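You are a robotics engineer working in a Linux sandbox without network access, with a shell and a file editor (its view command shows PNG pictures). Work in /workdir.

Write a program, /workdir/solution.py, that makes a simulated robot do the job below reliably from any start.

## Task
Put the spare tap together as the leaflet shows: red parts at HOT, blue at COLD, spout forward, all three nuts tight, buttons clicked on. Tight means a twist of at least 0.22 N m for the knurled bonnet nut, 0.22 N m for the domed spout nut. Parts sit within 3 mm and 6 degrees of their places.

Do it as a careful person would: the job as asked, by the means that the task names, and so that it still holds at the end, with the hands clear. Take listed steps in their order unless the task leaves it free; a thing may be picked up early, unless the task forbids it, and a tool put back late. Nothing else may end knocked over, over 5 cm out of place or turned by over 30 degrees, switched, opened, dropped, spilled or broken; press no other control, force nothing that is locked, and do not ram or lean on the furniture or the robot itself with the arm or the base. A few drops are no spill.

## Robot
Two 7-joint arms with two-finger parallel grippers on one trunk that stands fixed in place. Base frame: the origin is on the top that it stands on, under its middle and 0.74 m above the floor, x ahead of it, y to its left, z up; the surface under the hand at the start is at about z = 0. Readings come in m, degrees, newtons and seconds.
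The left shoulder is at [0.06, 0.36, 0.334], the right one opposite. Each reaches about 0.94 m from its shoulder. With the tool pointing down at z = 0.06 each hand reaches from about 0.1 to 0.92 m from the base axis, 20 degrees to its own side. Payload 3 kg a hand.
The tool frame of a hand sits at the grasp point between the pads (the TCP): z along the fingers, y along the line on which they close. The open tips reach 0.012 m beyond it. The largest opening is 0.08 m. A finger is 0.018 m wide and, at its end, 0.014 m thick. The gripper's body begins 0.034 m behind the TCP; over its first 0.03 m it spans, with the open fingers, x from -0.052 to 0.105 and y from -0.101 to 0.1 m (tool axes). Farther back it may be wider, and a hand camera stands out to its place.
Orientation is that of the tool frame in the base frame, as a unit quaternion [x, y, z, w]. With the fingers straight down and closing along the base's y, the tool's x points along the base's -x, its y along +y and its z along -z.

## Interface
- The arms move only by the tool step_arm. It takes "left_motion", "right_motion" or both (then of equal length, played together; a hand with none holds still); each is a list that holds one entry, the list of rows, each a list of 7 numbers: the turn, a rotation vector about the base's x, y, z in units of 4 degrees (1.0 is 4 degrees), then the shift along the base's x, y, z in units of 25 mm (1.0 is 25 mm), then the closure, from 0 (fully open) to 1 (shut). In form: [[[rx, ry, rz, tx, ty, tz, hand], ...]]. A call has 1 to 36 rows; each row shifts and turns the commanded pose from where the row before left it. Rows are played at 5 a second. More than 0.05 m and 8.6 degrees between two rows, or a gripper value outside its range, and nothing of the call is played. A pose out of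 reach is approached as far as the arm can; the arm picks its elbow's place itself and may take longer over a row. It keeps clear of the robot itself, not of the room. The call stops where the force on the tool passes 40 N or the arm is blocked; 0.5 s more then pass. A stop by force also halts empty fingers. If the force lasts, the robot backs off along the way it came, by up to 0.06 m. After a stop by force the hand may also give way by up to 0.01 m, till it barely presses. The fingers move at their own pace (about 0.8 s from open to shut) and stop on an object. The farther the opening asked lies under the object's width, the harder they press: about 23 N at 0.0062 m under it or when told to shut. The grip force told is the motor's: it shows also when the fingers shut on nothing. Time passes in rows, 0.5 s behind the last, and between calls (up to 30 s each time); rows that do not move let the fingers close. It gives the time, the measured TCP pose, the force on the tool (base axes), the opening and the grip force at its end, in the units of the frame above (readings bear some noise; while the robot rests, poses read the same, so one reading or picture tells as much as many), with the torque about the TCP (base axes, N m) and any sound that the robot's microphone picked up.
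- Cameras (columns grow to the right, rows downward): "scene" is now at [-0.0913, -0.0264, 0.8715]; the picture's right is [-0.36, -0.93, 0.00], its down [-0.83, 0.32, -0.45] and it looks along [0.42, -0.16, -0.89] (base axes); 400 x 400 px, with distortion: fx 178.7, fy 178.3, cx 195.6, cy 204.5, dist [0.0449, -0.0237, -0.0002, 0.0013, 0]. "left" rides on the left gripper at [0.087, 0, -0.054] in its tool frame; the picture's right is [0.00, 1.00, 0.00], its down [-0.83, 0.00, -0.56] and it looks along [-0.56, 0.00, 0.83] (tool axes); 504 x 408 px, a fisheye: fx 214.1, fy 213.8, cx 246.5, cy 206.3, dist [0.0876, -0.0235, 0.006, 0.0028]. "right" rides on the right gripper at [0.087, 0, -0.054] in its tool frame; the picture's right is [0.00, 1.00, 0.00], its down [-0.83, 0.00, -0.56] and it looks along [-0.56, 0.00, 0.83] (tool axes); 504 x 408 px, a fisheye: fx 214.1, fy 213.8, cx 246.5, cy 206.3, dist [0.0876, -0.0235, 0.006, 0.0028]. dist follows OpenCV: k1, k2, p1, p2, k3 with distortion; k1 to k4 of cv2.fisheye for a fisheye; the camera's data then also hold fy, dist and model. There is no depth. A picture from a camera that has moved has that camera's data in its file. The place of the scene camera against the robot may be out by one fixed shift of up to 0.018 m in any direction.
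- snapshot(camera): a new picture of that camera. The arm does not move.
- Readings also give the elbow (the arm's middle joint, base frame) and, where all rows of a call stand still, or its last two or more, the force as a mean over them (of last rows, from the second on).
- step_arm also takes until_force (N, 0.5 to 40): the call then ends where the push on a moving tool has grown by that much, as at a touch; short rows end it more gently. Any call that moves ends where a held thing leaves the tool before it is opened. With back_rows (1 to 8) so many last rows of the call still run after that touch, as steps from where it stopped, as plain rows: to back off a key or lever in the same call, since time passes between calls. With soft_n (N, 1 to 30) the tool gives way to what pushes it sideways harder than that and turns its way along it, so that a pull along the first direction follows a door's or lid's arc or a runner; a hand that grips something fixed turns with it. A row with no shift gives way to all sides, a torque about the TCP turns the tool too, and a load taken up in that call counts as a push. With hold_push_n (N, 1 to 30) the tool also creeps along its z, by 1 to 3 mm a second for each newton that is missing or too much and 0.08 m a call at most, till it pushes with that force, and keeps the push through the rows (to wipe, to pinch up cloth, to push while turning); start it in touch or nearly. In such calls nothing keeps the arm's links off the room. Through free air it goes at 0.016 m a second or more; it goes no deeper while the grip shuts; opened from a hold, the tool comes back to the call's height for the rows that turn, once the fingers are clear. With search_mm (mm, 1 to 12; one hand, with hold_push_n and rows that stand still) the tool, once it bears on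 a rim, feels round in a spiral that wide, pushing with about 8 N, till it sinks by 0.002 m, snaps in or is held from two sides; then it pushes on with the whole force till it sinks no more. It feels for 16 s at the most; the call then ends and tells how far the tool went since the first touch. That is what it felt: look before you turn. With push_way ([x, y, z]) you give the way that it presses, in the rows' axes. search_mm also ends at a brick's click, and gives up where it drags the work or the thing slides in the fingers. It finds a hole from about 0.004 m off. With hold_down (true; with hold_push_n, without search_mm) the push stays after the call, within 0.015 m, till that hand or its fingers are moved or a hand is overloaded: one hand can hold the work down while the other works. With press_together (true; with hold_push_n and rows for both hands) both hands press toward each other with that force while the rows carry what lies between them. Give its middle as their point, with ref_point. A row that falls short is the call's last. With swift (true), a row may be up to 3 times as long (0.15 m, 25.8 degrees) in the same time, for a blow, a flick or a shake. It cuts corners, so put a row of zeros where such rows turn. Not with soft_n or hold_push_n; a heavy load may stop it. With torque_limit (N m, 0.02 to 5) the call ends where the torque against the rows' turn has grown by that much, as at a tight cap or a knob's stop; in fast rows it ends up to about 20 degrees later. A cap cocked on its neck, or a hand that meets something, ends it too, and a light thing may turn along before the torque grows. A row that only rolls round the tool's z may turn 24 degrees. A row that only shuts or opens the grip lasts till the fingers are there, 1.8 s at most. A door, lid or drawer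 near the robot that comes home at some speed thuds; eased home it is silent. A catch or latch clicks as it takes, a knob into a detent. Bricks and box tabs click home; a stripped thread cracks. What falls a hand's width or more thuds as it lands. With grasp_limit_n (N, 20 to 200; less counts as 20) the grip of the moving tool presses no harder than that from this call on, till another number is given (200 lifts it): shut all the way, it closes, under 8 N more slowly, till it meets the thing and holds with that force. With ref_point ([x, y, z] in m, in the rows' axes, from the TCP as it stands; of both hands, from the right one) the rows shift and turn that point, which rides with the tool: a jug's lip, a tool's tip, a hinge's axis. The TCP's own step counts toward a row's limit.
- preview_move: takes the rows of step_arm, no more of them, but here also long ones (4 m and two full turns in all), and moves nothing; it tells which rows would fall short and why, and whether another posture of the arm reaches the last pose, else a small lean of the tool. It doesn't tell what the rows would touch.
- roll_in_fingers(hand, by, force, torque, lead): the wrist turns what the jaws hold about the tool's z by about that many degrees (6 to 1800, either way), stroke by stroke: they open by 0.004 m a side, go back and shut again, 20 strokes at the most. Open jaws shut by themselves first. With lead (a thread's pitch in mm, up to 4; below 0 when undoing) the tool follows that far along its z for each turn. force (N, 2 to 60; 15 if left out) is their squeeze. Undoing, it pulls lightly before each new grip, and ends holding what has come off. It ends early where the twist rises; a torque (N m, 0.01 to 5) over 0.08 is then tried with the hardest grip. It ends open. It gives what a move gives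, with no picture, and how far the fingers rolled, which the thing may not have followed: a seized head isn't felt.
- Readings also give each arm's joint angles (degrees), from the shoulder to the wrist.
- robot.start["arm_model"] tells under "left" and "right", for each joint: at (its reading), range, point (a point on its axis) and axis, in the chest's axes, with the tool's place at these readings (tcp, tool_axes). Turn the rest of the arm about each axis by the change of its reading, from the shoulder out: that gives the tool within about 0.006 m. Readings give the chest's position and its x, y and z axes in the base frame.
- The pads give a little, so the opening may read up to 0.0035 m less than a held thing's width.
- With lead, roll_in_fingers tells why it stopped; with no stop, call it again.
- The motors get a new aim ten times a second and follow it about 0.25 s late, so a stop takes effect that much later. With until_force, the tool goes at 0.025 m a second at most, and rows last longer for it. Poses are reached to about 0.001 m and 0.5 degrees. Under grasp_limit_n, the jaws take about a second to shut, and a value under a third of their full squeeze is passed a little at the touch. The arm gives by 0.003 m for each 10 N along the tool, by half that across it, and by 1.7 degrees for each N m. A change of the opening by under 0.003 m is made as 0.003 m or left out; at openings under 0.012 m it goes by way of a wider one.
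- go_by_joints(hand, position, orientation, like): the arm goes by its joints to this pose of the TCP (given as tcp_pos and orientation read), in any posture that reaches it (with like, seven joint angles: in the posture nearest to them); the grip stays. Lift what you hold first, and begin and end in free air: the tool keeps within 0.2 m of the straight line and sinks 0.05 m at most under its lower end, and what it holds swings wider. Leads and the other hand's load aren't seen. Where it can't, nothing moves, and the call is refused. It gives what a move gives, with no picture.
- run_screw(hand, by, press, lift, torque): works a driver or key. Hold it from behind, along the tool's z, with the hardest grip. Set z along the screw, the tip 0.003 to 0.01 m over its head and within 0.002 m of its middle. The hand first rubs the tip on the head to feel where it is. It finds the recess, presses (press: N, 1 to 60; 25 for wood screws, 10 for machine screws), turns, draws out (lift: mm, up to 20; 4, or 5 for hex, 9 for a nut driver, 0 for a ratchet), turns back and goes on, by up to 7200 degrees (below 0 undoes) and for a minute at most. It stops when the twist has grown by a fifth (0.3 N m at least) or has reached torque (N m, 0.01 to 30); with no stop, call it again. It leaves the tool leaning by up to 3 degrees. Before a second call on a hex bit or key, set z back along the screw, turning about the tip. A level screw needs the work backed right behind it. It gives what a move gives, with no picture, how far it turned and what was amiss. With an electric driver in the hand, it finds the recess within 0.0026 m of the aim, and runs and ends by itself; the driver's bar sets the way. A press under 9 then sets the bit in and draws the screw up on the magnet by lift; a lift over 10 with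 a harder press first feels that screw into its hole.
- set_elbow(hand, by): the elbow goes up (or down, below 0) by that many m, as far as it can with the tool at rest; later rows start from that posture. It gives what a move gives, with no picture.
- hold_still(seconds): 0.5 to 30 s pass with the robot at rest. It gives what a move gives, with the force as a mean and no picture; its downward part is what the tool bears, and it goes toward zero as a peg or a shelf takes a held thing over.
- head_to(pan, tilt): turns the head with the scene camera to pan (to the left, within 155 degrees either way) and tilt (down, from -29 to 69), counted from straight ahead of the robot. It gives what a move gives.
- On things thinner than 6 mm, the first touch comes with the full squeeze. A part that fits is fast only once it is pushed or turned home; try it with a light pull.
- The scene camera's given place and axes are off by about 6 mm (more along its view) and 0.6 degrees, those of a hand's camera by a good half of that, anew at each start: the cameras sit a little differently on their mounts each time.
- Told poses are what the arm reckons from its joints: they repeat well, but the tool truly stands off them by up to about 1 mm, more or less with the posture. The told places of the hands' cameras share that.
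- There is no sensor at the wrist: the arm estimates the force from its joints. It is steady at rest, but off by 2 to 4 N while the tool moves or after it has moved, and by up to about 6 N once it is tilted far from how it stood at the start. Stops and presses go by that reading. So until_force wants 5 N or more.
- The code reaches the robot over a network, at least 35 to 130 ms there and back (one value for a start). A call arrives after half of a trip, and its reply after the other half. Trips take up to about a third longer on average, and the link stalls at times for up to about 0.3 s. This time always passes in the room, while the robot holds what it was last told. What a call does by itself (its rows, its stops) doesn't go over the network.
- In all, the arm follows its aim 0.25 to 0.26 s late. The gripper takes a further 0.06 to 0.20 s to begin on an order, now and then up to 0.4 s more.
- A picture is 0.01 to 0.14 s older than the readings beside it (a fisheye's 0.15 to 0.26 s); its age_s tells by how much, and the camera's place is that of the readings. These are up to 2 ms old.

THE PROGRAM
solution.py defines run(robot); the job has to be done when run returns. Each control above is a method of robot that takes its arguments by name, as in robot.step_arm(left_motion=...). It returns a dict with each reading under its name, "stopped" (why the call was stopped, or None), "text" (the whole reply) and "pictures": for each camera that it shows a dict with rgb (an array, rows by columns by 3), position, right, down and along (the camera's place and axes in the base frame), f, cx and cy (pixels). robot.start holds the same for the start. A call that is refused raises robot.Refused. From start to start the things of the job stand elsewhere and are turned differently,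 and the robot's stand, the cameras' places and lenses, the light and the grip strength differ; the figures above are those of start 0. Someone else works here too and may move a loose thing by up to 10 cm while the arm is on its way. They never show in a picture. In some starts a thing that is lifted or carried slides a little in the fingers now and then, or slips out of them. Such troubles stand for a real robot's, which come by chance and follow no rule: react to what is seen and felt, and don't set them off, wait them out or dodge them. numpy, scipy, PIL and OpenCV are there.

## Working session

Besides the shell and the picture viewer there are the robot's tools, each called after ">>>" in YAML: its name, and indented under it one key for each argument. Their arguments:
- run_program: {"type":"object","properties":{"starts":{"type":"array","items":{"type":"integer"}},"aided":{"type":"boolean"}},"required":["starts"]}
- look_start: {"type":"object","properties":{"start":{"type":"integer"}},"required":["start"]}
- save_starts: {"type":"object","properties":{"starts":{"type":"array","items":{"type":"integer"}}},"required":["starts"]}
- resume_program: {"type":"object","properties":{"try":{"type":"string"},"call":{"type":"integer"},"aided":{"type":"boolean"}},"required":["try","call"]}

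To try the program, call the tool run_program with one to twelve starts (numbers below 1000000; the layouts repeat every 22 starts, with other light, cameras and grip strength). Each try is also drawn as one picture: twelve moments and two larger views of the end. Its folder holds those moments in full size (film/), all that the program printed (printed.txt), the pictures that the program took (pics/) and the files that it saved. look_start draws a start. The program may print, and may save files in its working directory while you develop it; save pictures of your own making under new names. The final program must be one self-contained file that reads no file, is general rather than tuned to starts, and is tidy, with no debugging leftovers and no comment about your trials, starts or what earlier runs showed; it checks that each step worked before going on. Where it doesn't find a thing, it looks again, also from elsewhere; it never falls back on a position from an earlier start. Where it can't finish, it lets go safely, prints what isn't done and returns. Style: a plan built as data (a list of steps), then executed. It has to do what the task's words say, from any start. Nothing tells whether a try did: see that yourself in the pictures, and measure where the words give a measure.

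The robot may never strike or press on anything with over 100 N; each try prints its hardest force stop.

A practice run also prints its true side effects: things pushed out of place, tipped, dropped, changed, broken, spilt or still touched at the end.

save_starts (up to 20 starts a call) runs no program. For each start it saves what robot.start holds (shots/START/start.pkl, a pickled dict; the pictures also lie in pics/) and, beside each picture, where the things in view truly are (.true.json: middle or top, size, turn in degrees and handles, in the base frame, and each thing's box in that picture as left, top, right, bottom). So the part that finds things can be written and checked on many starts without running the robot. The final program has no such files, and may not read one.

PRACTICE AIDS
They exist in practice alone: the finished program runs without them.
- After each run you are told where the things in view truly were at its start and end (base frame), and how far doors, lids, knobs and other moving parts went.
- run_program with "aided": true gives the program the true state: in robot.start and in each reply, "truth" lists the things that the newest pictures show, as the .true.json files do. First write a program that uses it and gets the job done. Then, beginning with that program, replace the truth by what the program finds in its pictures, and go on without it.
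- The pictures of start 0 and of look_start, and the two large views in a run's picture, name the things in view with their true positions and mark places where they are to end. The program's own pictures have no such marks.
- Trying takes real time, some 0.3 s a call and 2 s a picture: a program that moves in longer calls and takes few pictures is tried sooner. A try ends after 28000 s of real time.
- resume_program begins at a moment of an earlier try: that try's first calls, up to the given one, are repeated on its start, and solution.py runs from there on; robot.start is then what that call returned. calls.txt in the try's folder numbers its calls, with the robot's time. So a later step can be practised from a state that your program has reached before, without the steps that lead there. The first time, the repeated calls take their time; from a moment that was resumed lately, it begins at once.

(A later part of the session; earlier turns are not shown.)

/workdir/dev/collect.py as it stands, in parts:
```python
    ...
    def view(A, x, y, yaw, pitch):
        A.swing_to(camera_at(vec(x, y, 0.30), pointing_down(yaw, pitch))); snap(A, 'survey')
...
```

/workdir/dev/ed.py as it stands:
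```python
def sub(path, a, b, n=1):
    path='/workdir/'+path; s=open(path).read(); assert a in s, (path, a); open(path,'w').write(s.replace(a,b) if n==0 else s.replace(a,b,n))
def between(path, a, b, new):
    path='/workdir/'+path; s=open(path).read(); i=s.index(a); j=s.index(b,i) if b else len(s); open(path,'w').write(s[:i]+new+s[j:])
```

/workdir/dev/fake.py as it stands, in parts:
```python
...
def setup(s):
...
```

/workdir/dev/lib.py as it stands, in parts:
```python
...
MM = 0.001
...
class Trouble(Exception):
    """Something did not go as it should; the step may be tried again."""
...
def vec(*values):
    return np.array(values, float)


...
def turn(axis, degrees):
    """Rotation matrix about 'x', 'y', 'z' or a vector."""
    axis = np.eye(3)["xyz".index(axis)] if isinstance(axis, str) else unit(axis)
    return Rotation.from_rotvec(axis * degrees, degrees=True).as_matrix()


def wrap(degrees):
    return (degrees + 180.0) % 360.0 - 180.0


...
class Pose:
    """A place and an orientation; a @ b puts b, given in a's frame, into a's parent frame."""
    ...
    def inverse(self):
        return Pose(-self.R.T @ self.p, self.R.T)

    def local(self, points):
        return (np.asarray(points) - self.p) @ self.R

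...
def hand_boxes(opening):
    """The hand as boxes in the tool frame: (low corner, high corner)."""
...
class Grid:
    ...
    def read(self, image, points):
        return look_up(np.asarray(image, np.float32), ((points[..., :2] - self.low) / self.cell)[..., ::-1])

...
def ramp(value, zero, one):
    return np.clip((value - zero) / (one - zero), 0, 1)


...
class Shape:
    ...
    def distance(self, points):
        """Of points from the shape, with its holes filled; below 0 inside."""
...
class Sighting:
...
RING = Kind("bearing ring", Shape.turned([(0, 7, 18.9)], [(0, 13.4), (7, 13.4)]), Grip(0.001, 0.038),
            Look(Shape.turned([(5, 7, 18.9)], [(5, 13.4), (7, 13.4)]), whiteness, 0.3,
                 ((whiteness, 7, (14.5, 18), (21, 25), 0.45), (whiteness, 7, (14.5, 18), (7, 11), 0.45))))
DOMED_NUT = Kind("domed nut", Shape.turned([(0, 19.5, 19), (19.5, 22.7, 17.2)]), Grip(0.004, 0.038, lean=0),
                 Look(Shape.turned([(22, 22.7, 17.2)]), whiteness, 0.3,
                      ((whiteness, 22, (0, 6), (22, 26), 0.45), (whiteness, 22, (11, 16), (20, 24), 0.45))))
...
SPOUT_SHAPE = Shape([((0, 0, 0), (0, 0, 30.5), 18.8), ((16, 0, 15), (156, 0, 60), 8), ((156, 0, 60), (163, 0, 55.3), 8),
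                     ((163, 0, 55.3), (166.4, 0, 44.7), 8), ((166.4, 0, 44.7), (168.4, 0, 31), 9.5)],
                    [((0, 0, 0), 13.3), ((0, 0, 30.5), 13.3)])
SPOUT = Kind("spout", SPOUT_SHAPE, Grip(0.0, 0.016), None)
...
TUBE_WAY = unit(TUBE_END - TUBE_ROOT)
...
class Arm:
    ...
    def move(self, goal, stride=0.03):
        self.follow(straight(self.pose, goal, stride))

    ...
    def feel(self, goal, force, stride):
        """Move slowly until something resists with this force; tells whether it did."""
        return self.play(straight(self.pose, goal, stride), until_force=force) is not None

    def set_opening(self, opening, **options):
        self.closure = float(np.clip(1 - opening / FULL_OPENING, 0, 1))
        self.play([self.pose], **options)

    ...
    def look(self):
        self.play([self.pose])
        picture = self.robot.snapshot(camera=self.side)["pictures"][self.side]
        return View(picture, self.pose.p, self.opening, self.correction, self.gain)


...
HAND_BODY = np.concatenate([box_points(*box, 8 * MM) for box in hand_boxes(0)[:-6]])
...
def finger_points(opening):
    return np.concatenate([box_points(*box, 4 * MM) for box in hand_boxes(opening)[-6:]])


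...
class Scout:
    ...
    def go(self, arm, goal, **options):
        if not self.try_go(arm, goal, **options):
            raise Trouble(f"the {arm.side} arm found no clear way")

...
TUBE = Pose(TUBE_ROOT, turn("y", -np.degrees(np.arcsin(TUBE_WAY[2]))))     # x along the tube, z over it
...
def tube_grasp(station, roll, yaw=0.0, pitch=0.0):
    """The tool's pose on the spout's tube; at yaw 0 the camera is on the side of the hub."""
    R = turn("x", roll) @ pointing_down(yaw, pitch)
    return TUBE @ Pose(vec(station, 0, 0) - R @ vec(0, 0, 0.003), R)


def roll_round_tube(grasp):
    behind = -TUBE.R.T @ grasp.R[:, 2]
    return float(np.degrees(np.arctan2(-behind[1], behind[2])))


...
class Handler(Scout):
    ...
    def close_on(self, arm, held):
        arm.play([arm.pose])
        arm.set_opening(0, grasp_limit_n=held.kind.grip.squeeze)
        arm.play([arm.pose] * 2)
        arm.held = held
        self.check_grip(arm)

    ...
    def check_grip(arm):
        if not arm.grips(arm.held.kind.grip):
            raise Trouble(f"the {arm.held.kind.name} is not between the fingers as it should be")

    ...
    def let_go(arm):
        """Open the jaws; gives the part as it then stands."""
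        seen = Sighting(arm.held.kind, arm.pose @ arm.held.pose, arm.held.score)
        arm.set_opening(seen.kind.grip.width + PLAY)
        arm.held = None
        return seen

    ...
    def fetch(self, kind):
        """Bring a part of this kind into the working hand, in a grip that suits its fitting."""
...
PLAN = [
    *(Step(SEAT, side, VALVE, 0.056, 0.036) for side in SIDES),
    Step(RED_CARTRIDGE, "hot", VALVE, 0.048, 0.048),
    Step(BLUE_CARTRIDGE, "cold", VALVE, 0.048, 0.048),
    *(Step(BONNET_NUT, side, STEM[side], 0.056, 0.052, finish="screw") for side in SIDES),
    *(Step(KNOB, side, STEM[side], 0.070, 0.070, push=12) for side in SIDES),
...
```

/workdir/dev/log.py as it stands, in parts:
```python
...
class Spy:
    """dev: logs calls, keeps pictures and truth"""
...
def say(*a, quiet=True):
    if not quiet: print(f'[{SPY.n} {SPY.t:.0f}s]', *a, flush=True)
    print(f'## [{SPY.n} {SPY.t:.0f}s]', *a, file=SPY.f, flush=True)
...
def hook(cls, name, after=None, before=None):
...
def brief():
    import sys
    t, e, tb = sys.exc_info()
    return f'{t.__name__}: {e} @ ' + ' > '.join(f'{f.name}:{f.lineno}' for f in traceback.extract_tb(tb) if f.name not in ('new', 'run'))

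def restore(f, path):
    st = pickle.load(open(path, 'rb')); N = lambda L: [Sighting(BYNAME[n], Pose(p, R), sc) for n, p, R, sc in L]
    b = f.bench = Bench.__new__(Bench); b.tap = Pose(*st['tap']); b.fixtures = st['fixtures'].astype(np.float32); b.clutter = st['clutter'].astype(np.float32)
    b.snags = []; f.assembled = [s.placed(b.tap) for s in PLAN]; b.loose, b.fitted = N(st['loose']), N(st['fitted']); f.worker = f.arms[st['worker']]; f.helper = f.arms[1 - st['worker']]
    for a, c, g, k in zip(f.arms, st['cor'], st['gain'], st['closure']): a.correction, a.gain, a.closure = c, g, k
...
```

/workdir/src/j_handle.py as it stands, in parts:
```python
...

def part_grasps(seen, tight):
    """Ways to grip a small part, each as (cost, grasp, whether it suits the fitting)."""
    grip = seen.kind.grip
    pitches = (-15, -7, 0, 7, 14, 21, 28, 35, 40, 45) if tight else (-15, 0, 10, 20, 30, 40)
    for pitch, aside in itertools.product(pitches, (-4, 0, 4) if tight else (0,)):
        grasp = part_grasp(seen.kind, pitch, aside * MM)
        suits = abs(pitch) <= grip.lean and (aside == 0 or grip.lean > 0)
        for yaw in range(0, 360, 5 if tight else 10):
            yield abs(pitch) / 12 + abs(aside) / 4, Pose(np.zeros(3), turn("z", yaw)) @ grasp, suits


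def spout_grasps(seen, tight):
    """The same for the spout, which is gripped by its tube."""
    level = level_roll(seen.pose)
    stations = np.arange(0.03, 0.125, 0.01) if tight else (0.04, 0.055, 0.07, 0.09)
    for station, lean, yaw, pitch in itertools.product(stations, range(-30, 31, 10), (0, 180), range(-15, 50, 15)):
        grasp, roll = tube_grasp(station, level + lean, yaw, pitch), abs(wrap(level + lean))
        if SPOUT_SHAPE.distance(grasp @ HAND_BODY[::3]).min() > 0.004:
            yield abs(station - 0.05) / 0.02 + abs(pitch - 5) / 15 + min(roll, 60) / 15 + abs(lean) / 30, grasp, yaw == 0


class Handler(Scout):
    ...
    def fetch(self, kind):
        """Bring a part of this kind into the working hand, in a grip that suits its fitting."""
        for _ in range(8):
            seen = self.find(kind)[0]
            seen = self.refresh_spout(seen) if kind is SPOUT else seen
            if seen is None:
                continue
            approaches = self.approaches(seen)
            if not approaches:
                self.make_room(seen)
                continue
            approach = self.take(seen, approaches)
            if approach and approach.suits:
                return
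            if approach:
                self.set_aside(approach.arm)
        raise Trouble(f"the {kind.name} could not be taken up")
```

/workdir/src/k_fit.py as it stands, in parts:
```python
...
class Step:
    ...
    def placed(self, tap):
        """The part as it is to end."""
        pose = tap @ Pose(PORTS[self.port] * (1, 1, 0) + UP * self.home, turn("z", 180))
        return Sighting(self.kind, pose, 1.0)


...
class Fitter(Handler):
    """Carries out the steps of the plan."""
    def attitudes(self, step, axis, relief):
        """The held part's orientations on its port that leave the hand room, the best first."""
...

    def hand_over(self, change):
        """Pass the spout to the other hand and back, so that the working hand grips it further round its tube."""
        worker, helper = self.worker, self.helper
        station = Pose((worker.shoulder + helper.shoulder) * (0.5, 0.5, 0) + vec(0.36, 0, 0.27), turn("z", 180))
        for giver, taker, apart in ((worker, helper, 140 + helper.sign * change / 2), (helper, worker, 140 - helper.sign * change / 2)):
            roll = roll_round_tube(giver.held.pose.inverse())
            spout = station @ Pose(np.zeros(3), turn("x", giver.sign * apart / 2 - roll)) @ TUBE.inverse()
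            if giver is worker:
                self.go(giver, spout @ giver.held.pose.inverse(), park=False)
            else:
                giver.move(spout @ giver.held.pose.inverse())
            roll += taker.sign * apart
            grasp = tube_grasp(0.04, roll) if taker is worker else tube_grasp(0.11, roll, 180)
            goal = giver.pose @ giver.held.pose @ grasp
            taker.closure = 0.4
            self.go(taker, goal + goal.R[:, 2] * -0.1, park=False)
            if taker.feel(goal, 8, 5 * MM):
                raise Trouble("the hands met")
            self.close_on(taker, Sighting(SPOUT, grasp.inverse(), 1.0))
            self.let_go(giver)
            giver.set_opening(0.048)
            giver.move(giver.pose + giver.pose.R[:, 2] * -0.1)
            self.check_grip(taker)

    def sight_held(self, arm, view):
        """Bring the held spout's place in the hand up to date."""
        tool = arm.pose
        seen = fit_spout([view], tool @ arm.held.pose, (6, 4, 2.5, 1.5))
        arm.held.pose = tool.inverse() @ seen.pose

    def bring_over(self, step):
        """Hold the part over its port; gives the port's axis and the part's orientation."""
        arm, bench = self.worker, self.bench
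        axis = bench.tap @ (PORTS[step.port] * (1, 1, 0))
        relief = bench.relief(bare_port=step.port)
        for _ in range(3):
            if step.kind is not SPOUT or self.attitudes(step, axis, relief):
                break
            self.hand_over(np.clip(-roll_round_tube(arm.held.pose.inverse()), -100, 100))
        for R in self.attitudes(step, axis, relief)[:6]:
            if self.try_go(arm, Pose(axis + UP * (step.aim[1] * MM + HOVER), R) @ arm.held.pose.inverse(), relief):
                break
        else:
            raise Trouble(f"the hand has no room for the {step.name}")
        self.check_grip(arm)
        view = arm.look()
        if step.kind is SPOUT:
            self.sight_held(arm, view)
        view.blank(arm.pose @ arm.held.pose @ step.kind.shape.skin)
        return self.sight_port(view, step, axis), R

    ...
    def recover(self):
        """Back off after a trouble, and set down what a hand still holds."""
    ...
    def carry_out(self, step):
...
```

```bash
cd /workdir; cat src/h_bench.py src/i_scout.py dev/log.py dev/fake.py dev/data.py dev/r2.py dev/build.sh
```

```text
# ---------------------------------------------------------------- what is where

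TAP_BODY = ((-47, -136, 0), (47, 136, 30)), ((-31, -130, 0), (31, 130, 50)), ((-12, -160, 0), (12, 160, 8))
ROBOT_POST = ((-120, -33, 0), (83, 33, 110)), ((-40, -40, 0), (26, 40, 900)), ((-40, -56, 0), (40, 56, 50))
ARM_FLANGE = (((-100, -98, 0), (25, 98, 22)),)
ARM_BASE = Shape.turned([(0, 140, 76), (140, 420, 64)])
MARGINS = (0.0, 0.002, 0.005, 0.010)
BLOCKED = -1.0
HAND_BODY = np.concatenate([box_points(*box, 8 * MM) for box in hand_boxes(0)[:-6]])
WRIST = 0.062 * unit(box_points((-1, -1, -1), (1, 1, 1), 0.25))


def block_tops(frame, boxes):
    return frame @ np.concatenate([box_points(vec(*low[:2], high[2]) * MM, vec(*high) * MM, 1.4 * MM)
                                   for low, high in boxes])


def stamped(heights, *clouds):
    heights = heights.astype(np.float32)
    for points in clouds:
        np.maximum.at(heights, TABLE.cells(points), points[:, 2])
    return heights


def finger_points(opening):
    return np.concatenate([box_points(*box, 4 * MM) for box in hand_boxes(opening)[-6:]])


class Relief:
    """A height map of what the hands have to keep clear of."""

    def __init__(self, heights):
        heights = cv2.morphologyEx(heights, cv2.MORPH_CLOSE, disc(1))
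        self.grown = {}
        for margin in MARGINS:
            grown = cv2.dilate(heights, disc(round(margin / TABLE.cell)))
            self.grown[margin] = np.where(grown > 0, grown + margin, -MM)

    def room(self, points):
        """The widest of the margins by which these points stay clear, or BLOCKED."""
        cells = TABLE.cells(points)
        return max((margin for margin, grown in self.grown.items() if (points[:, 2] > grown[cells]).all()), default=BLOCKED)

    def body_room(self, arm, pose):
        points = np.concatenate([pose @ HAND_BODY, arm.wrist(pose) + WRIST])
        return self.room(points) if points[:, 2].min() > 0.005 else BLOCKED


class Bench:
    """What is known about the table: the fixed things, the loose parts and what is on the tap."""

    def __init__(self, tap, arms, views):
        self.tap = tap
        self.loose, self.fitted = [], []
        self.snags = []     # poses that a hand was kept from reaching
        bases = [Pose(arm.shoulder * (1, 1, 0)) for arm in arms]
        self.fixtures = stamped(np.zeros(TABLE.shape), block_tops(tap, TAP_BODY), block_tops(Pose(np.zeros(3)), ROBOT_POST),
                                *(block_tops(base, ARM_FLANGE) for base in bases), *(base @ ARM_BASE.skin for base in bases))
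        self.fixtures = np.maximum(self.fixtures, leaflet_heights(views, TABLE, TABLE.xy[..., 0] < tap.p[0] + 0.045))
        self.clutter = np.zeros(TABLE.shape)

    def take_stock(self, views):
        """Find the boards, the spout and the small parts."""
        for boxes in (CARTRIDGE_HOLDER, SPOUT_REST):
            frame = find_board(views, TABLE, boxes, self.covered(TABLE))
            if frame:
                self.fixtures = stamped(self.fixtures, block_tops(frame, boxes))
        self.clutter = clutter(views, TABLE)
        self.note_spout(views, TABLE)
        self.note_parts(views, TABLE)

    def covered(self, grid, over=0.0, *more):
        """The cells of a grid on which something higher than that stands."""
        heights = cv2.dilate(stamped(self.fixtures, *more), disc(2))
        return heights[TABLE.cells(grid.xy)] > over

    def sightings(self, kind):
        return sorted((seen for seen in self.loose if seen.kind is kind), key=lambda seen: -seen.score)

    def note_spout(self, views, grid):
        seen = find_spout(views, grid, self.covered(grid, 0.048))
        if seen:
            self.loose = [other for other in self.loose if other.kind is not SPOUT] + [seen]
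        return seen

    def note_parts(self, views, grid):
        """Add what these views show to what is known; gives what they show."""
        spout = [seen.pose @ SPOUT.shape.skin for seen in self.sightings(SPOUT)]
        found = sight_parts(views, grid, self.covered(grid, 0.0, *spout))
        for seen in found:
            rivals = [other for other in self.loose if other.kind is not SPOUT and overlap(seen, other)]
            if all(seen.score > other.score for other in rivals):
                self.loose = [other for other in self.loose if other not in rivals] + [seen]
        return found

    def forget(self, seen):
        self.loose = [other for other in self.loose if other is not seen]

    def relief(self, without=(), bare_port=None, coming=()):
        """Everything that is there or coming, but for some sightings and for what stands on one port."""
        clouds = [seen.pose @ seen.kind.shape.skin for seen in self.loose if seen not in without]
        for points in (self.tap @ TAP_BRASS.skin, *(seen.pose @ seen.kind.shape.skin for seen in (*self.fitted, *coming))):
            if bare_port:
                points = points[np.linalg.norm((points - self.tap @ PORTS[bare_port])[:, :2], axis=1) > 0.026]
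            clouds.append(points)
        return Relief(stamped(self.fixtures, *clouds))


# ---------------------------------------------------------------- moving about and looking

SWEEPS = {  # camera places and attitudes (x, y, z, yaw, pitch) that cover the table
    "left": ((0.44, 0.2, 0.36, 0, 20), (0.28, 0.2, 0.3, -20, 30), (0.13, 0.12, 0.3, -60, 30), (0.29, 0.02, 0.3, -30, 25)),
    "right": ((0.44, 0.02, 0.36, 20, 20), (0.44, -0.18, 0.36, 10, 20), (0.3, -0.16, 0.3, 20, 25), (0.15, -0.16, 0.3, 60, 30),
              (0.26, -0.36, 0.3, 0, 32), (0.44, -0.38, 0.36, 0, 20), (0.4, -0.58, 0.36, -10, 20), (0.2, -0.58, 0.3, -40, 30)),
}


class Scout:
    """Takes the arms over the table and keeps the bench's record up to date."""

    def __init__(self, robot):
        self.arms = [Arm(robot, "left"), Arm(robot, "right")]
        self.bench = self.worker = self.helper = None
        self.assembled = []     # the parts as they are to end

    def way(self, arm, goal, relief):
        """Poses that lead up, over and down to the goal, clear of everything; or None."""
        def climb(pose, height):
            return [arm.within_reach(pose + UP * rise) for rise in np.arange(0, max(height - pose.p[2], MM), 0.025)]

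        def clear(poses, margin):
            return all(relief.body_room(arm, pose) >= margin and relief.room(pose @ ahead) >= margin for pose in poses)
        ahead = finger_points(FULL_OPENING * (1 - arm.closure) if arm.held is None else arm.opening)
        if arm.held:
            ahead = np.concatenate([ahead, arm.held.pose @ arm.held.kind.shape.skin[::3]])
        direct = straight(arm.pose, goal)
        if len(direct) <= 4 and clear(direct, 0.005) and abs(arm.twist(goal) - arm.twist(arm.pose)) < 60:
            return direct
        for height in (0.19, 0.25, 0.31, 0.37, 0.43):
            up, down = climb(arm.pose, height), climb(goal, height)[::-1]
            over = [arm.within_reach(pose) for pose in arm.arc(up[-1], down[0])]
            if clear(over, 0.010) and clear(down[:-1], 0.0):
                corners = [arm.pose, *up[1:], *over, *down[1:-1], goal]
                return [pose for a, b in zip(corners, corners[1:]) for pose in straight(a, b, 0.046, 8.4)]
        return None

    def try_go(self, arm, goal, relief=None, onward=(), park=True):
        """Travel to the goal if there is a way to it and on to these poses; the other arm first gets out of it."""
        for other in self.arms:
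            if park and other is not arm and length(other.pose.p - other.parking.p) > 0.02:
                self.go(other, other.parking, park=False)
        path = self.way(arm, goal, relief or self.bench.relief())
        if path is None or not arm.can_follow([*path, *onward]):
            return False
        arm.follow(path)
        arm.raise_elbow()
        return True

    def go(self, arm, goal, **options):
        if not self.try_go(arm, goal, **options):
            raise Trouble(f"the {arm.side} arm found no clear way")

    def sweep(self, shift=(0, 0, 0)):
        """Pictures of the whole table, by arm, taken from above everything that stands on it."""
        views = {}
        for arm in self.arms:
            arm.closure = 0.0
            arm.move(arm.within_reach(arm.pose + UP * max(0.36 - arm.pose.p[2], 0)))
        for arm in self.arms[::-1]:
            arm.follow(arm.arc(arm.pose, arm.parking))
        for arm in self.arms:
            views[arm] = []
            for *place, yaw, pitch in SWEEPS[arm.side]:
                goal = camera_at(vec(*place) + shift, pointing_down(yaw, pitch))
                arm.follow(arm.arc(arm.pose, arm.within_reach(goal)))
                arm.raise_elbow()
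                views[arm].append(arm.look())
            arm.follow(arm.arc(arm.pose, arm.parking))
        return views

    def survey(self):
        """Find the tap, calibrate both cameras on it and take stock of the table."""
        for shift in ((0, 0, 0), (-0.04, 0.05, 0.04)):
            views = self.sweep(shift)
            everything = [view for arm in self.arms for view in views[arm]]
            tap = find_tap(everything)
            if tap:
                break
        else:
            raise Trouble("the tap is nowhere to be seen")
        self.worker, self.helper = sorted(self.arms, key=lambda arm: length(arm.shoulder - tap.p))
        for arm in self.arms:
            arm.gain = white_balance(views[arm], tap)
            for view in views[arm]:
                view.balance(arm.gain)
        self.bench = Bench(tap, self.arms, everything)
        close = {arm: self.round_the_tap(arm) for arm in (self.helper, self.worker)}
        for arm, doubt in ((self.worker, 0.005), (self.helper, 0.0003)):
            arm.correction, tap, share = calibrate(close[arm] + nearest_views(views[arm], tap.p, 3), tap, doubt)
            if arm is self.worker and share < 0.15:
                raise Trouble("the tap's ports do not show clearly enough")
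            for view in views[arm] + close[arm]:
                view.correct(arm.correction)
            if arm is self.worker:
                self.bench = Bench(tap, self.arms, everything)
        self.bench.take_stock(everything + close[self.worker])

    def round_the_tap(self, arm):
        """Pictures of the tap's ports from all sides."""
        views = []
        stops = (("hot", -135), ("post", -80), ("cold", -25), ("post", 25), ("hot", 80), ("cold", 135))
        for port, twist in stops if arm is self.worker else stops[::2]:
            place = self.bench.tap @ (PORTS[port] * (1, 1, 0) + UP * 0.16)
            yaw = bearing(place - arm.shoulder) + arm.twist_middle + twist
            if self.try_go(arm, arm.within_reach(Pose(place, pointing_down(yaw)))):
                views.append(arm.look())
        return views

    def peek(self, point, heading):
        """A picture of this point from a hand's height, from the side that the heading names; or None."""
        place = point * (1, 1, 0) + turn("z", heading) @ vec(0.07, 0, 0.24)
        relief = self.bench.relief()
        for arm in (self.worker, self.helper):
            if arm.held:
                continue
            arm.closure = 0.0
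            poses = [camera_at(place, pointing_down(yaw, pitch)) for yaw in range(0, 360, 30) for pitch in (10, 25, 40)]
            poses = [pose for pose in poses if arm.reaches(pose) and relief.body_room(arm, pose) >= 0.01]
            poses.sort(key=lambda pose: angle_between((pose @ CAMERA_MOUNT).R[:, 2], point - place)
                       + 0.15 * abs(arm.twist(pose) - arm.twist(arm.pose)))
            if any(self.try_go(arm, pose, relief) for pose in poses[:3]):
                return arm.look()
        return None

    def scan(self, point, first_heading=0):
        """Pictures of this point from three sides; the parts that they show are noted."""
        views = [view for k in range(3) for view in [self.peek(point, first_heading + 120 * k)] if view]
        self.bench.note_parts(views, Grid.around(point, 0.17, TABLE.cell))
        return views


import pickle, traceback, time as _time, zlib
np.set_printoptions(precision=1, suppress=True, linewidth=200)
class Spy:
    """dev: logs calls, keeps pictures and truth"""
    def __init__(s, robot):
        s.r = robot; s.start = robot.start; s.Refused = robot.Refused; s.shots = []; s.truth = []; s.tag = ''; s.t = 0; s.f = open('calls.log', 'w'); s.n = 0; s.step = None
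    def __getattr__(s, name):
        def call(**kw):
            r = getattr(s.r, name)(**kw); s.n += 1
            if 'time_s' in r: s.t = r['time_s']
            if 'right_joint angles' in r: s.q = {k: np.array(r[k + '_joint angles']) for k in ('left', 'right')}
            if r.get('truth'): s.truth = r['truth']
            if name == 'snapshot': s.last = r['pictures'][kw['camera']]; s.truth = r.get('truth') or []
            side = 'left' if 'left_motion' in kw else 'right'
            extra = [l for l in r['text'].split('\n') if l.startswith(('heard', 'stopped')) or 'would fall' in l]
            o = {k: v for k, v in kw.items() if 'motion' not in k}
            if name == 'step_arm':
                m = np.array(kw[side + '_motion'][0]); g = lambda k: np.array(r[f'{side}_{k}'])
                print(s.n, f'{s.t:.0f}', s.tag, side[0], len(m), 'rz%.0f dz%.1f c%.2f' % (m[:, 2].sum() * 4, m[:, 5].sum() * 25, m[-1, 6]), o or '', g('tcp_pos') * 1000, 'F', g('wrist_force'), 'Tz%.2f' % g('wrist_torque')[2], 'op%.1f gf%.0f' % (g('opening') * 1000, g('gripper_force')), [e[:60] for e in extra] or '', ('\n   TEXT ' + r['text'].split('time_s')[0][:500]) if 'search_mm' in kw else '', file=s.f, flush=True)
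            elif name != 'preview_move' or extra: print(s.n, name, o, [e[:200] for e in extra], file=s.f, flush=True)
            return r
        return call
SPY = None
def say(*a, quiet=True):
    if not quiet: print(f'[{SPY.n} {SPY.t:.0f}s]', *a, flush=True)
    print(f'## [{SPY.n} {SPY.t:.0f}s]', *a, file=SPY.f, flush=True)
KEY = dict(zip(KINDS + (SPOUT,), ['rubber valve seat', 'red cart', 'blue cart', 'bonnet', 'acrylic knob', 'red index', 'blue index', 'diverter', 'bearing ring', 'domed', 'swivel spout']))
MID = dict(zip(KINDS + (SPOUT,), [vec(0, 0, z * MM) for z in (6, 30, 30, 8, 16, 5, 5, 17, 4, 13)] + [vec(.08, 0, .036)]))
def err(kind, pose):
    c = pose @ MID[kind]; T = [t for t in SPY.truth if KEY[kind] in t['name']]
    if not T: return 'no truth'
    t = min(T, key=lambda t: length(t['centre'] - c))
    return f"true-est {(t['centre'] - c) * 1000} tilt {t['tilt']}/{angle_between(pose.R[:, 2], UP):.0f}" + (f" yaw {t['yaw']}/{bearing(pose.R[:, 0]) + 90:.0f}" if kind is SPOUT else '')
def hook(cls, name, after=None, before=None):
    old = getattr(cls, name); static = isinstance(cls.__dict__.get(name), staticmethod)
    def new(*a, **k):
        tag = SPY.tag
        if name != 'look': SPY.tag = name
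        if before: before(*a, **k)
        try: r = old(*a, **k)
        finally: SPY.tag = tag
        if after: after(r, *a, **k)
        return r
    setattr(cls, name, staticmethod(new) if static else new)
def _look(v, arm):
    c = dict(SPY.last); c['rgb'] = cv2.imencode('.png', c['rgb'])[1]
    c.update(p=arm.pose.p, R=arm.pose.R, opening=arm.opening, cor=arm.correction, gain=arm.gain, side=arm.side, q=SPY.q[arm.side], tag=SPY.tag, n=SPY.n, truth=SPY.truth, step=getattr(SPY, 'step', None),
             held=arm.held and (arm.held.kind.name, arm.held.pose.p, arm.held.pose.R))
    with open('shots.pkl', 'ab') as f: pickle.dump(c, f)
    if arm.held: say('   held', err(arm.held.kind, arm.pose @ arm.held.pose), 'op%.1f' % (arm.opening * 1000), quiet=True)
hook(Arm, 'look', _look)
def _survey(r, s):
    say('tap', s.bench.tap.p * 1000, round(bearing(s.bench.tap.R[:, 0]), 2), [(a.correction * 1000) for a in s.arms])
    say(' '.join(f'{x.kind.name}:{x.score:.2f}({x.pose.p[0]*1000:.0f},{x.pose.p[1]*1000:.0f})' for x in s.bench.loose))
hook(Scout, 'survey', _survey)
hook(Scout, 'scan', before=lambda s, p, *a: say('  scan', p * 1000))
hook(Scout, 'sweep'); hook(Scout, 'round_the_tap')
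hook(Handler, 'look_closely', lambda r, s, arm, seen: say('  close', seen.kind.name, seen.pose.p[:2] * 1000, arm.side, 'lean%.0f' % angle_between(-arm.pose.R[:, 2], UP), r and f'{r.score:.2f} moved {(r.pose.p - seen.pose.p)[:2] * 1000} ' + err(r.kind, r.pose)))
hook(Handler, 'take', lambda r, s, *a: r and (r.arm.look(), None))
hook(Handler, 'set_aside', lambda r, s, arm: say('  set aside', s.bench.loose[-1].kind.name, s.bench.loose[-1].pose.p * 1000))
hook(Fitter, 'hand_over', before=lambda s, c: say('  hand over', c))
hook(Fitter, 'sight_held', lambda r, s, arm, v: say('   refit', err(arm.held.kind, arm.pose @ arm.held.pose)))
hook(Fitter, 'sight_port', lambda r, s, v, step, axis: say('  port', (r - axis)[:2] * 1000))
hook(Handler, 'move_aside', before=lambda s, x: say('  aside', x.kind.name))
hook(Fitter, 'bring_over'); hook(Fitter, 'screw')
hook(Fitter, 'lower', lambda r, s, step, *a: say('  foot %.1f' % ((s.worker.pose @ s.worker.held.pose).p[2] * 1000 - step.rests * 1000), s.worker.force, s.worker.heard))
hook(Fitter, 'confirm', lambda r, s, step, axis, R: say('  done', err(step.kind, Pose(axis + UP * step.home, R))))
def _step(s, step):
    SPY.step = PLAN.index(step); say('STEP', SPY.step, step.name)
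    b = s.bench; N = lambda L: [(x.kind.name, x.pose.p, x.pose.R, x.score) for x in L]
    pickle.dump(dict(n=SPY.n, tap=(b.tap.p, b.tap.R), fixtures=b.fixtures.astype(np.float16), clutter=b.clutter.astype(np.float16), loose=N(b.loose), fitted=N(b.fitted), cor=[a.correction for a in s.arms], gain=[a.gain for a in s.arms], closure=[a.closure for a in s.arms], worker=s.arms.index(s.worker)), open(f'state{SPY.step}.pkl', 'wb'))
hook(Fitter, 'carry_out', before=_step)
def brief():
    import sys
    t, e, tb = sys.exc_info()
    return f'{t.__name__}: {e} @ ' + ' > '.join(f'{f.name}:{f.lineno}' for f in traceback.extract_tb(tb) if f.name not in ('new', 'run'))

def restore(f, path):
    st = pickle.load(open(path, 'rb')); N = lambda L: [Sighting(BYNAME[n], Pose(p, R), sc) for n, p, R, sc in L]
    b = f.bench = Bench.__new__(Bench); b.tap = Pose(*st['tap']); b.fixtures = st['fixtures'].astype(np.float32); b.clutter = st['clutter'].astype(np.float32)
    b.snags = []; f.assembled = [s.placed(b.tap) for s in PLAN]; b.loose, b.fitted = N(st['loose']), N(st['fitted']); f.worker = f.arms[st['worker']]; f.helper = f.arms[1 - st['worker']]
    for a, c, g, k in zip(f.arms, st['cor'], st['gain'], st['closure']): a.correction, a.gain, a.closure = c, g, k
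BYNAME = {k.name: k for k in KINDS + (SPOUT,)}
from data import *
import lib
class Fake:
    def __init__(s,start):
        s.start=start; s.st=dict(start); s.n=0; s.rows=0
    def set_elbow(s,**k): return dict(s.st,text='')
    def preview_move(s,**k): return {'text':''}
    def step_arm(s,**k):
        s.n+=1
        for side in('left','right'):
            if side+'_motion' in k:
                p=np.array(s.st[side+'_tcp_pos']); R=Rotation.from_quat(s.st[side+'_orientation'])
                for r in k[side+'_motion'][0]:
                    assert length(r[3:6])*0.025<0.0501 and (length(r[:3])*4<8.6 or length(r[:2])<0.05),r
                    p=p+np.array(r[3:6])*0.025; R=Rotation.from_rotvec(np.array(r[:3])*4,degrees=True)*R; s.rows+=1
                s.st[side+'_tcp_pos']=p; s.st[side+'_orientation']=R.as_quat(); s.st[side+'_opening']=0.08*(1-r[6])
        return dict(s.st,stopped='t' if 'torque_limit' in k else None,text='')
class F(Fitter):
    def look_closely(s,arm,seen):
        P=arm.polar(arm.pose); print(arm.side[0],seen.kind.name.split()[-1],*(seen.pose.p[:2]*1000).round().astype(int),'L%.0f c%.0f'%(length(P[3:5]),s.cost),end=';'); return seen
    def take(s,seen,A): s.cost=A[0].cost; return super().take(seen,A)
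    def look_for(s,k,pose,h=0):
        if k is SPOUT: s.bench.loose.append(Sighting(SPOUT,pose,1))
    def scan(s,p,h=0):
        print(' scan',[s.peek(p,h+120*k) is not None for k in range(3)],end='')
    def sight_held(s,*a): pass
    def sight_port(s,v,st,axis): return axis
    def hand_over(s,c): print(' handover',round(c),end=''); super().hand_over(c)
    @staticmethod
    def check_grip(a): pass
class V0:
    def blank(s,p): pass
Arm.look=lambda s:V0()

import os
def setup(s):
    f=F(Fake(pickle.load(open(f'/workdir/shots/{s%22}/start.pkl','rb')))); f.helper,f.worker=f.arms; f.sweep(); path=f'/workdir/dev/bench{s}.pkl'
    if not os.path.exists(path):
        V,tap,T,C=scene(s); W=[v for v in V if v.tag in('survey','calib')]
        b=Bench(tap,f.arms,W); b.take_stock(W); N=lambda L:[(x.kind.name,x.pose.p,x.pose.R,x.score) for x in L]
        pickle.dump(dict(tap=(tap.p,tap.R),fixtures=b.fixtures.astype(np.float16),clutter=b.clutter.astype(np.float16),loose=N(b.loose)),open(path,'wb'))
    st=pickle.load(open(path,'rb'))
    b=f.bench=Bench.__new__(Bench); b.tap=Pose(*st['tap']); b.fixtures=st['fixtures'].astype(np.float32); b.clutter=st['clutter'].astype(np.float32)
    b.loose=[Sighting(BYNAME[n],Pose(p,R),sc) for n,p,R,sc in st['loose']]; b.fitted=[]; b.snags=[]
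    return f
def picture(f):
    b=f.bench; h=b.relief().grown[0.0]; im=cv2.applyColorMap((np.sqrt(h.clip(0,.15)/.15)*255).astype(np.uint8),cv2.COLORMAP_VIRIDIS)[...,::-1].copy()
    im[(b.clutter>.5)&(h<=0)]=(130,60,60); im=im[::-1,::-1].copy()
    for x in b.loose:
        i,j=TABLE.cells(x.pose.p); cv2.putText(im,x.kind.name.split()[-1][:4]+'%d'%(x.score*10),(im.shape[1]-int(j)-14,im.shape[0]-int(i)-8),0,.36,(255,255,255),1)
    return im[60:]
if __name__=='__main__':
  for s in map(int,sys.argv[1:]):
    f=setup(s); print('START',s,end=': ')
    t0=time.time(); f.clear_the_way(PLAN); print('cleared %.0fs'%(time.time()-t0))
    for st in PLAN:
        try: f.carry_out(st)
        except (Trouble,AttributeError) as e: print('TROUBLE',e,end=''); f.worker.held=f.helper.held=None
        print(end='|')
    print()
import sys; sys.path.insert(0,'/workdir/dev')
from lib import *; import pickle, glob, time, cam, re
np.set_printoptions(precision=2,suppress=True,linewidth=200)
def load():
    D={}
    for f in sorted(glob.glob('/workdir/runs/*/data.pkl')):
        D[int(re.search(r'start(\d+)',f).group(1))]=pickle.load(open(f,'rb'))
    return dict(sorted(D.items()))
def draw(view,shape,pose,half=60,scale=4,**kw):
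    c=view.project(pose@np.mean([(a+b)/2 for a,b,r in shape.pieces],0))
    M=np.array([[scale,0,(half-c[0])*scale],[0,scale,(half-c[1])*scale]],float)
    im=cv2.warpAffine(view.rgb,M,(2*half*scale,2*half*scale),flags=cv2.INTER_CUBIC).clip(0,255).astype(np.uint8)
    P,_=shape.outline(pose.local(view.pose.p),**kw)
    for u,v in (view.project(pose@P)-c+half)*scale:
        cv2.circle(im,(int(u*16),int(v*16)),12,(255,0,255),-1,cv2.LINE_AA,4)
    return im[::-1,::-1].copy()
def scene(s,D=None):
    d=(D or load())[s]; f=f'/workdir/dev/cal{s}.pkl'
    import os
    if os.path.exists(f): C=pickle.load(open(f,'rb'))
    else:
        C={}
        for side in ('right','left'):
            V=[View(c,c['p'],0.08,np.zeros(6),1.0) for c in d['shots'] if c['tag'] in('calib','survey','close') and c['side']==side and (c['tag']=='calib' or length(c['position'][:2]-d['tap'][0][:2])<0.25)]
            cor,tap,sh=calibrate(V,Pose(*d['tap']),0.005); C[side]=(cor,tap.p,tap.R,sh,white_balance(V,tap))
        pickle.dump(C,open(f,'wb'))
    V=[]
    for c in d['shots']:
        v=View(c,c['p'],c['opening'],C[c['side']][0],C[c['side']][4]); v.tag=c['tag']; v.side=c['side']; v.name=c.get('name'); v.centre=c.get('centre'); V.append(v)
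    return V,Pose(*C['right'][1:3]),d['truth'],C
def flat(v,x,y,z,half,res):
    n=int(round(half/res)); g=np.arange(-n,n+1)*res; X,Y=np.meshgrid(x-g,y-g,indexing='ij')
    return v.colours(np.stack([X,Y,np.full_like(X,z)],-1))[0].clip(0,255).astype(np.uint8)
def shots(run):
    out=[]; f=open(glob.glob(f'/workdir/runs/{run}/shots.pkl')[0],'rb')
    while True:
        try: c=pickle.load(f)
        except EOFError: break
        c['rgb']=cv2.imdecode(c['rgb'],1); out.append(c)
    last={c['side']:c for c in out}
    V=[]
    for c in out:
        early=c['step'] is None; k=last[c['side']] if early else c
        v=View(c,c['p'],c['opening'],k['cor'],k['gain'])
        for a in('tag','side','n','truth','step','opening'): setattr(v,a,c[a])
        v.arm=Pose(c['p'],c['R']); v.held=c['held'] and Sighting(BYNAME[c['held'][0]],Pose(*c['held'][1:]),1); v.pic=c
        V.append(v)
    return V
BYNAME={k.name:k for k in KINDS+(SPOUT,)}
def u8(v): return v.rgb.clip(0,255).astype(np.uint8)[::-1,::-1].copy()

def run(robot):
    global SPY
    SPY = Spy(robot); f = Fitter(SPY); a = f.arms[1]; a.closure = 1
    a.correction = np.array([0.0025536491680710543, 0.00032592884969165754, 0.0052753793973369005, -0.010104509132074939, 0.0018899820016134244, -0.00014920532429336494]); a.gain = np.array([0.9567475914955139, 1.0058553218841553, 1.068147897720337])
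    P = vec(0.43841, -0.0981, 0); sh = Shape([((0,0,50),(0,0,61.4),12.7)])
    def rep(tag):
        v = a.look()
        p, s = fit_pose([v], sh, Pose(P), [.005,.005]+[FIXED]*4, (8,5,3,2,1.5), creases=False, tone=yellowness, spacing=.7*MM)
        seat = min([t for t in SPY.truth if 'rubber' in t['name']], key=lambda t: length(t['centre'] - a.pose.p))
        print(tag, 'port', (p.p - P)[:2] * 1000, round(s, 2), 'tcp', a.pose.p * 1000, 'cam', (SPY.last['position'] - v.told.p) * 1000, 'seat', seat['centre'], SPY.q['right'], a.force)

    a._read(SPY.set_elbow(hand='right', by=0.3)); a._read(SPY.set_elbow(hand='right', by=0.3)); print(SPY.q['right'], SPY.t)
    a._read(SPY.set_elbow(hand='right', by=0.3)); print(SPY.q['right'], SPY.t)
    def step(d, n=1, still=0, **k):
        a._read(SPY.step_arm(right_motion=[[[0, 0, 0, *(vec(*d) / 25 / n), 1.0]] * n + [[0.0] * 6 + [1.0]] * still], **k))
    p0 = a.pose.p; c = np.zeros(3)
    def go(d, n=1, still=0, **k):
        c[:] += d; step(d, n, still, **k); return ((a.pose.p - p0) * 1000 - c).round(1).tolist()
    for d in ((.2, 0, 0), (-.2, 0, 0), (0, .2, 0), (0, -.2, 0)):
        print(d, [go(d) for _ in range(5)])
    print('still', [go((0, 0, 0), 3) for _ in range(2)])
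    for n, k in ((2, {}), (7, {}), (14, {}), (14, dict(until_force=8))):
        print('z', n, k, [go((0, 0, s * 20), n, 1, **k) for s in (1, -1, 1, -1)])
    print('rest', [go((0, 0, 0), 3) for _ in range(2)])
    print('down', [go((0, 0, -2), 2) for _ in range(6)])
#!/bin/bash
# usage: build.sh out extra...
cd /workdir; out=$1; shift; cat src/[a-y]_*.py "$@" > $out
```

```bash
cd /workdir; cat dev/ed.py; PYTHONPATH=dev python - <<'E'
from ed import *
between('src/k_fit.py','    def hand_over(self, change):','    def sight_held(self','''    def passes(self, giving, taker):
        """The grips in which the other hand can take the spout from this one, each as (cost, angle between the hands, grasp)."""
        for apart, station in itertools.product(range(100, 191, 10), (0.04,) if taker is self.worker else (0.07, 0.085, 0.1, 0.115)):
            grasp = tube_grasp(station, roll_round_tube(giving) + taker.sign * apart, 0 if taker is self.worker else 180)
            gap = min(hands_gap(giving, grasp + grasp.R[:, 2] * -back) for back in (0, 0.03, 0.06))
            if gap > 0.006 and SPOUT_SHAPE.distance(grasp @ HAND_BODY[::3]).min() > 0.004:
                yield ramp(gap, 0.016, 0.006) + abs(apart - 150) / 200, apart, grasp

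    def pass_spout(self, giver, taker, apart, grasp):
        """The hands meet ahead of the robot, each leaning to its own side, with the tube pointing at the chest."""
        roll = roll_round_tube(giver.held.pose.inverse())
        tube = Pose(vec(0.44, 0, 0.29), turn("z", 180) @ turn("x", giver.sign * apart / 2 - roll))
        self.go(giver, tube @ TUBE.inverse() @ giver.held.pose.inverse(), park=giver is self.worker)
        goal = giver.pose @ giver.held.pose @ grasp
        taker.closure = 0.4
        self.go(taker, goal + goal.R[:, 2] * -0.13, park=False)
        taker.move(goal + goal.R[:, 2] * -0.06)
        if taker.feel(goal, 8, 5 * MM):
            taker.move(goal + goal.R[:, 2] * -0.13)
            raise Trouble("the hands met")
        self.close_on(taker, Sighting(SPOUT, grasp.inverse(), 1.0))
        self.let_go(giver)
        giver.set_opening(0.048)
        giver.move(giver.pose + giver.pose.R[:, 2] * -0.13)
        self.check_grip(taker)

    def hand_over(self):
        """Pass the spout to the other hand and back, so that the working hand grips it more nearly from above."""
        worker, helper = self.worker, self.helper
        options = [(abs(roll_round_tube(back[2])) / 15 + there[0] + back[0], there[1:], back[1:])
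                   for there in self.passes(worker.held.pose.inverse(), helper) for back in self.passes(there[2], worker)]
        if not options:
            raise Trouble("the other hand has no room on the spout")
        _, there, back = min(options, key=lambda option: option[0])
        self.pass_spout(worker, helper, *there)
        self.pass_spout(helper, worker, *back)

''')
sub('src/k_fit.py',"self.hand_over(np.clip(-roll_round_tube(arm.held.pose.inverse()), -100, 100))","self.hand_over()")
sub('src/h_bench.py','''class Relief:''','''def hands_gap(one, other):
    """The room between two hands at these poses, with their jaws half open."""
    boxes = hand_boxes(0.048)
    points = other.local(one @ np.concatenate([HAND_BODY, finger_points(0.048)]))
    points = points[points[:, 2] > -0.13, None]
    return float(np.linalg.norm(np.maximum(boxes[:, 0] - points, points - boxes[:, 1]).clip(0), axis=-1).min(initial=1.0))


class Relief:''')
sub('dev/log.py',"hook(Fitter, 'hand_over', before=lambda s, c: say('  hand over', c))","hook(Fitter, 'pass_spout', lambda r, s, g, t, *a: t.look(), before=lambda s, g, t, apart, gr: say('  pass', g.side, apart, 'stations', TUBE.local(g.held.pose.inverse().p)[0] * 1000 // 1, TUBE.local(gr.p)[0] * 1000 // 1, 'roll %.0f' % roll_round_tube(gr)))")
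sub('dev/fake.py',"def hand_over(s,c): print(' handover',round(c),end=''); super().hand_over(c)","def pass_spout(s,g,t,ap,gr): print(' pass',ap,round(TUBE.local(gr.p)[0]*1000),round(roll_round_tube(gr)),end=''); super().pass_spout(g,t,ap,gr)")
E
dev/build.sh dev/lib.py; cat > dev/t20.py <<'E'
from fake import *
for s in (1,8,10,11):
    f=setup(s); f.assembled=[x.placed(f.bench.tap) for x in PLAN]; f.bench.fitted=f.assembled[:12]; f.bench.loose=[x for x in f.bench.loose if x.kind in(SPOUT,RING,DOMED_NUT)]
    t=time.time(); f.fetch(SPOUT); g=f.worker.held.pose.inverse(); print(' grasp',TUBE.local(g.p)*1000,roll_round_tube(g),end='')
    f.bring_over(PLAN[12]); print(' %.1fs'%(time.time()-t))
E
cd dev; python t20.py
```

```text
def sub(path, a, b, n=1):
    path='/workdir/'+path; s=open(path).read(); assert a in s, (path, a); open(path,'w').write(s.replace(a,b) if n==0 else s.replace(a,b,n))
def between(path, a, b, new):
    path='/workdir/'+path; s=open(path).read(); i=s.index(a); j=s.index(b,i) if b else len(s); open(path,'w').write(s[:i]+new+s[j:])
r spout 416 -365 L30 c14; grasp [120.    -1.55   2.57] 31.195227169907305 1.5s
r spout 395 -451 L0 c10; grasp [40.   -2.62  1.46] 60.89585888368107 pass 130 115 -169 pass 190 40 1 4.9s
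r spout 268 -295 L23 c8; grasp [40.78  2.76 -0.88] -107.72131634523028 pass 190 115 82 pass 100 40 -18 3.7s
r spout 326 -537 L23 c12;r spout 319 -29 L7 c5; grasp [55.    0.04 -3.  ] -179.32305464870657 pass 190 115 11 pass 100 40 -89 pass 190 115 101 pass 100 40 1 10.7s
```

```bash
cd /workdir; PYTHONPATH=dev python - <<'E'
from ed import *
sub('src/k_fit.py','''        for _ in range(3):
            if step.kind is not SPOUT or self.attitudes(step, axis, relief):
                break
            self.hand_over()
''','''        for _ in range(3 if step.kind is SPOUT else 0):
            if arm.held and suits_fitting(arm.held.pose.inverse()) and self.attitudes(step, axis, relief):
                break
            self.hand_over()
''')
between('src/k_fit.py','        worker, helper = self.worker, self.helper\n        options','    def sight_held(self','''        worker, helper = self.worker, self.helper
        theres = self.passes(worker.held.pose.inverse(), helper) if worker.held else [(0, None, helper.held.pose.inverse())]
        options = [(abs(roll_round_tube(back[2])) / 15 + there[0] + back[0], there[1:], back[1:])
                   for there in theres for back in self.passes(there[2], worker)]
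        if not options:
            raise Trouble("the other hand has no room on the spout")
        _, there, back = min(options, key=lambda option: option[0])
        if worker.held:
            self.pass_spout(worker, helper, *there)
        self.pass_spout(helper, worker, *back)

''')
sub('src/k_fit.py',"park=giver is self.worker)","park=False)")
sub('src/j_handle.py','''def part_grasps(seen''','''def suits_fitting(grasp):
    """Whether the spout can be led onto its post in this grip: near the hub, from above and with the hub in view."""
    return TUBE.local(grasp.p)[0] < 0.075 and abs(roll_round_tube(grasp)) < 35 and grasp.R[:, 0] @ TUBE_WAY < 0


def part_grasps(seen''')
sub('src/j_handle.py','''        grasp, roll = tube_grasp(station, level + lean, yaw, pitch), abs(wrap(level + lean))
''','''        grasp, roll = tube_grasp(station, level + lean, yaw, pitch), abs(wrap(level + lean))
''')
sub('src/j_handle.py',"min(roll, 60) / 15 + abs(lean) / 30, grasp, yaw == 0","min(roll, 35) / 15 + abs(lean) / 30, grasp, suits_fitting(grasp)")
sub('src/j_handle.py',"            if approach and approach.suits:\n","            if approach and (approach.suits or kind is SPOUT):\n")
E
cat > dev/r3.py <<'E'


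def run(robot):
    global SPY
    SPY = Spy(robot); f = Fitter(SPY)
    restore(f, STATE); first = int(STATE.split('state')[-1][:-4])
    try:
        for step in PLAN[first:]:
            for k in range(2):
                try:
                    f.carry_out(step); break
                except Trouble:
                    say(SPY.step, brief(), quiet=False); f.recover()
            else: return
        f.go(f.worker, f.worker.parking); say('finished', quiet=False)
    except Exception:
        say(SPY.step, brief(), quiet=False)
E
cat > dev/res.sh <<'E'
#!/bin/bash
# res.sh RUN STEP [runner]: build a resuming solution with the state embedded
cd /workdir; python - "$@" <<'P'
import sys,pickle,zlib,base64,glob,os
d=glob.glob(f'/workdir/runs/{sys.argv[1]}*')[0]; raw=open(f'{d}/state{sys.argv[2]}.pkl','rb').read()
open('/tmp/st.py','w').write(f"\nimport base64\nSTATE='state{sys.argv[2]}.pkl'\nopen(STATE,'wb').write(zlib.decompress(base64.b64decode({base64.b64encode(zlib.compress(raw))!r})))\n")
print(os.path.basename(d),'call',pickle.loads(raw)['n'])
P
dev/build.sh solution.py dev/log.py /tmp/st.py ${3:-dev/r3.py}
E
cat > dev/v.sh <<'E'
#!/bin/bash
# v.sh RUNGLOB [from step]: compact log
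for d in /workdir/runs/$1*; do echo "== $(basename $d)"; grep -h "##" $d/calls.log | grep -v "spout:\|seat:" | sed -E 's/^## \[[0-9]+ [0-9]+s\] +//; s/true-est//; s/ tilt 0\/0//; s/ +/ /g; s/\[ /[/g' | tr '\n' ';' | sed 's/STEP/\n/g' | awk -v f=${2:-0} 'NR==1&&f==0 || NR>1&&$1>=f'; echo; done
E
chmod +x dev/*.sh; dev/build.sh dev/lib.py; (cd dev; python t20.py); dev/res.sh 026_start1 12; sed -n 430,440p runs/026_start1/calls.txt | cut -c1-150; grep -n "STEP 12" runs/026_start1/calls.log
```

```text
r spout 416 -365 L0 c19; grasp [55.   -2.63  1.45] 61.1952271699073 pass 130 115 -169 pass 190 40 1 5.2s
r spout 395 -451 L0 c15; grasp [40.   -2.62  1.46] 60.89585888368107 pass 130 115 -169 pass 190 40 1 7.0s
l spout 268 -295 L8 c12;026_start1 call 417
430 630.3 s preview_move
431 633.5 s step_arm
432 635.2 s set_elbow
433 635.9 s step_arm
434 636.0 s snapshot
435 643.2 s preview_move
436 649.8 s step_arm
437 650.5 s step_arm
438 650.6 s snapshot
439 651.6 s step_arm
440 654.2 s step_arm
473:## [417 618s] STEP 12 spout at the postTraceback (most recent call last):
  File "/workdir/dev/t20.py", line 4, in <module>
    t=time.time(); f.fetch(SPOUT); g=f.worker.held.pose.inverse(); print(' grasp',TUBE.local(g.p)*1000,roll_round_tube(g),end='')
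                                     ^^^^^^^^^^^^^^^^^^
AttributeError: 'NoneType' object has no attribute 'pose'
```

>>> resume_program:
  try: "026_start1"
  call: 417
  aided: true

```text
start 1: the program ran to its end; ended at 982 s after 225 calls; force stops 0; side effects: none; picture: runs/027_start1/film.png
truly, at the start (base frame, m): rubber valve seat middle [0.314, -0.313, 0.006], turned 6.0 degrees; red cartridge middle [0.44, 0.117, 0.03], turned 144.0 degrees; acrylic knob middle [0.212, 0.067, 0.016], turned -176.0 degrees; rubber valve seat middle [0.228, -0.234, 0.006], turned -4.0 degrees; blue cartridge middle [0.309, -0.07, 0.03], turned 24.0 degrees; acrylic knob middle [0.424, 0.013, 0.016], turned 65.0 degrees; spray diverter middle [0.337, -0.209, 0.017], turned -21.0 degrees; nylon bearing ring middle [0.122, -0.071, 0.004], turned 136.0 degrees; nylon bearing ring middle [0.255, -0.283, 0.004], turned -2.0 degrees; swivel spout middle [0.379, -0.444, 0.025], turned -31.0 degrees; knurled bonnet nut middle [0.274, 0.067, 0.008], turned -108.0 degrees; red index button middle [0.36, -0.308, 0.005], turned -75.0 degrees; knurled bonnet nut middle [0.315, 0.167, 0.008], turned 53.0 degrees; blue index button middle [0.317, -0.256, 0.005], turned -40.0 degrees; domed spout nut middle [0.338, 0.003, 0.013], turned -110.0 degrees; tap leaflet middle [0.626, -0.21, 0.133], turned -89.0 degrees
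truly, at the end (base frame, m): acrylic knob middle [0.44, -0.097, 0.086], turned 144.0 degrees; blue cartridge middle [0.44, -0.301, 0.078], turned -19.0 degrees; acrylic knob middle [0.44, -0.301, 0.086], turned 35.0 degrees; spray diverter middle [0.44, -0.2, 0.097], turned -21.0 degrees; nylon bearing ring middle [0.44, -0.2, 0.054], turned 59.0 degrees; nylon bearing ring middle [0.441, -0.2, 0.092], turned 63.0 degrees; swivel spout middle [0.36, -0.198, 0.094], turned -92.0 degrees; knurled bonnet nut middle [0.44, -0.302, 0.061], turned 82.0 degrees; red index button middle [0.44, -0.097, 0.107], turned -26.0 degrees; knurled bonnet nut middle [0.44, -0.098, 0.061], turned 121.0 degrees; blue index button middle [0.44, -0.301, 0.107], turned -31.0 degrees; domed spout nut middle [0.44, -0.2, 0.109], turned -25.0 degrees; shaft holder middle [0.31, 0.805, 0.01], turned -90.0 degrees; large drive gear middle [0.395, 0.76, 0.009], turned -90.0 degrees; can opener shell middle [0.31, 0.558, 0.054], turned -90.0 degrees; iron foot weight middle [0.45, 0.55, 0.016], turned 0.0 degrees
[72 733s] 12 Trouble: the spout at the post does not go in @ carry_out:1778 > lower:1717
[225 982s] finished
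```

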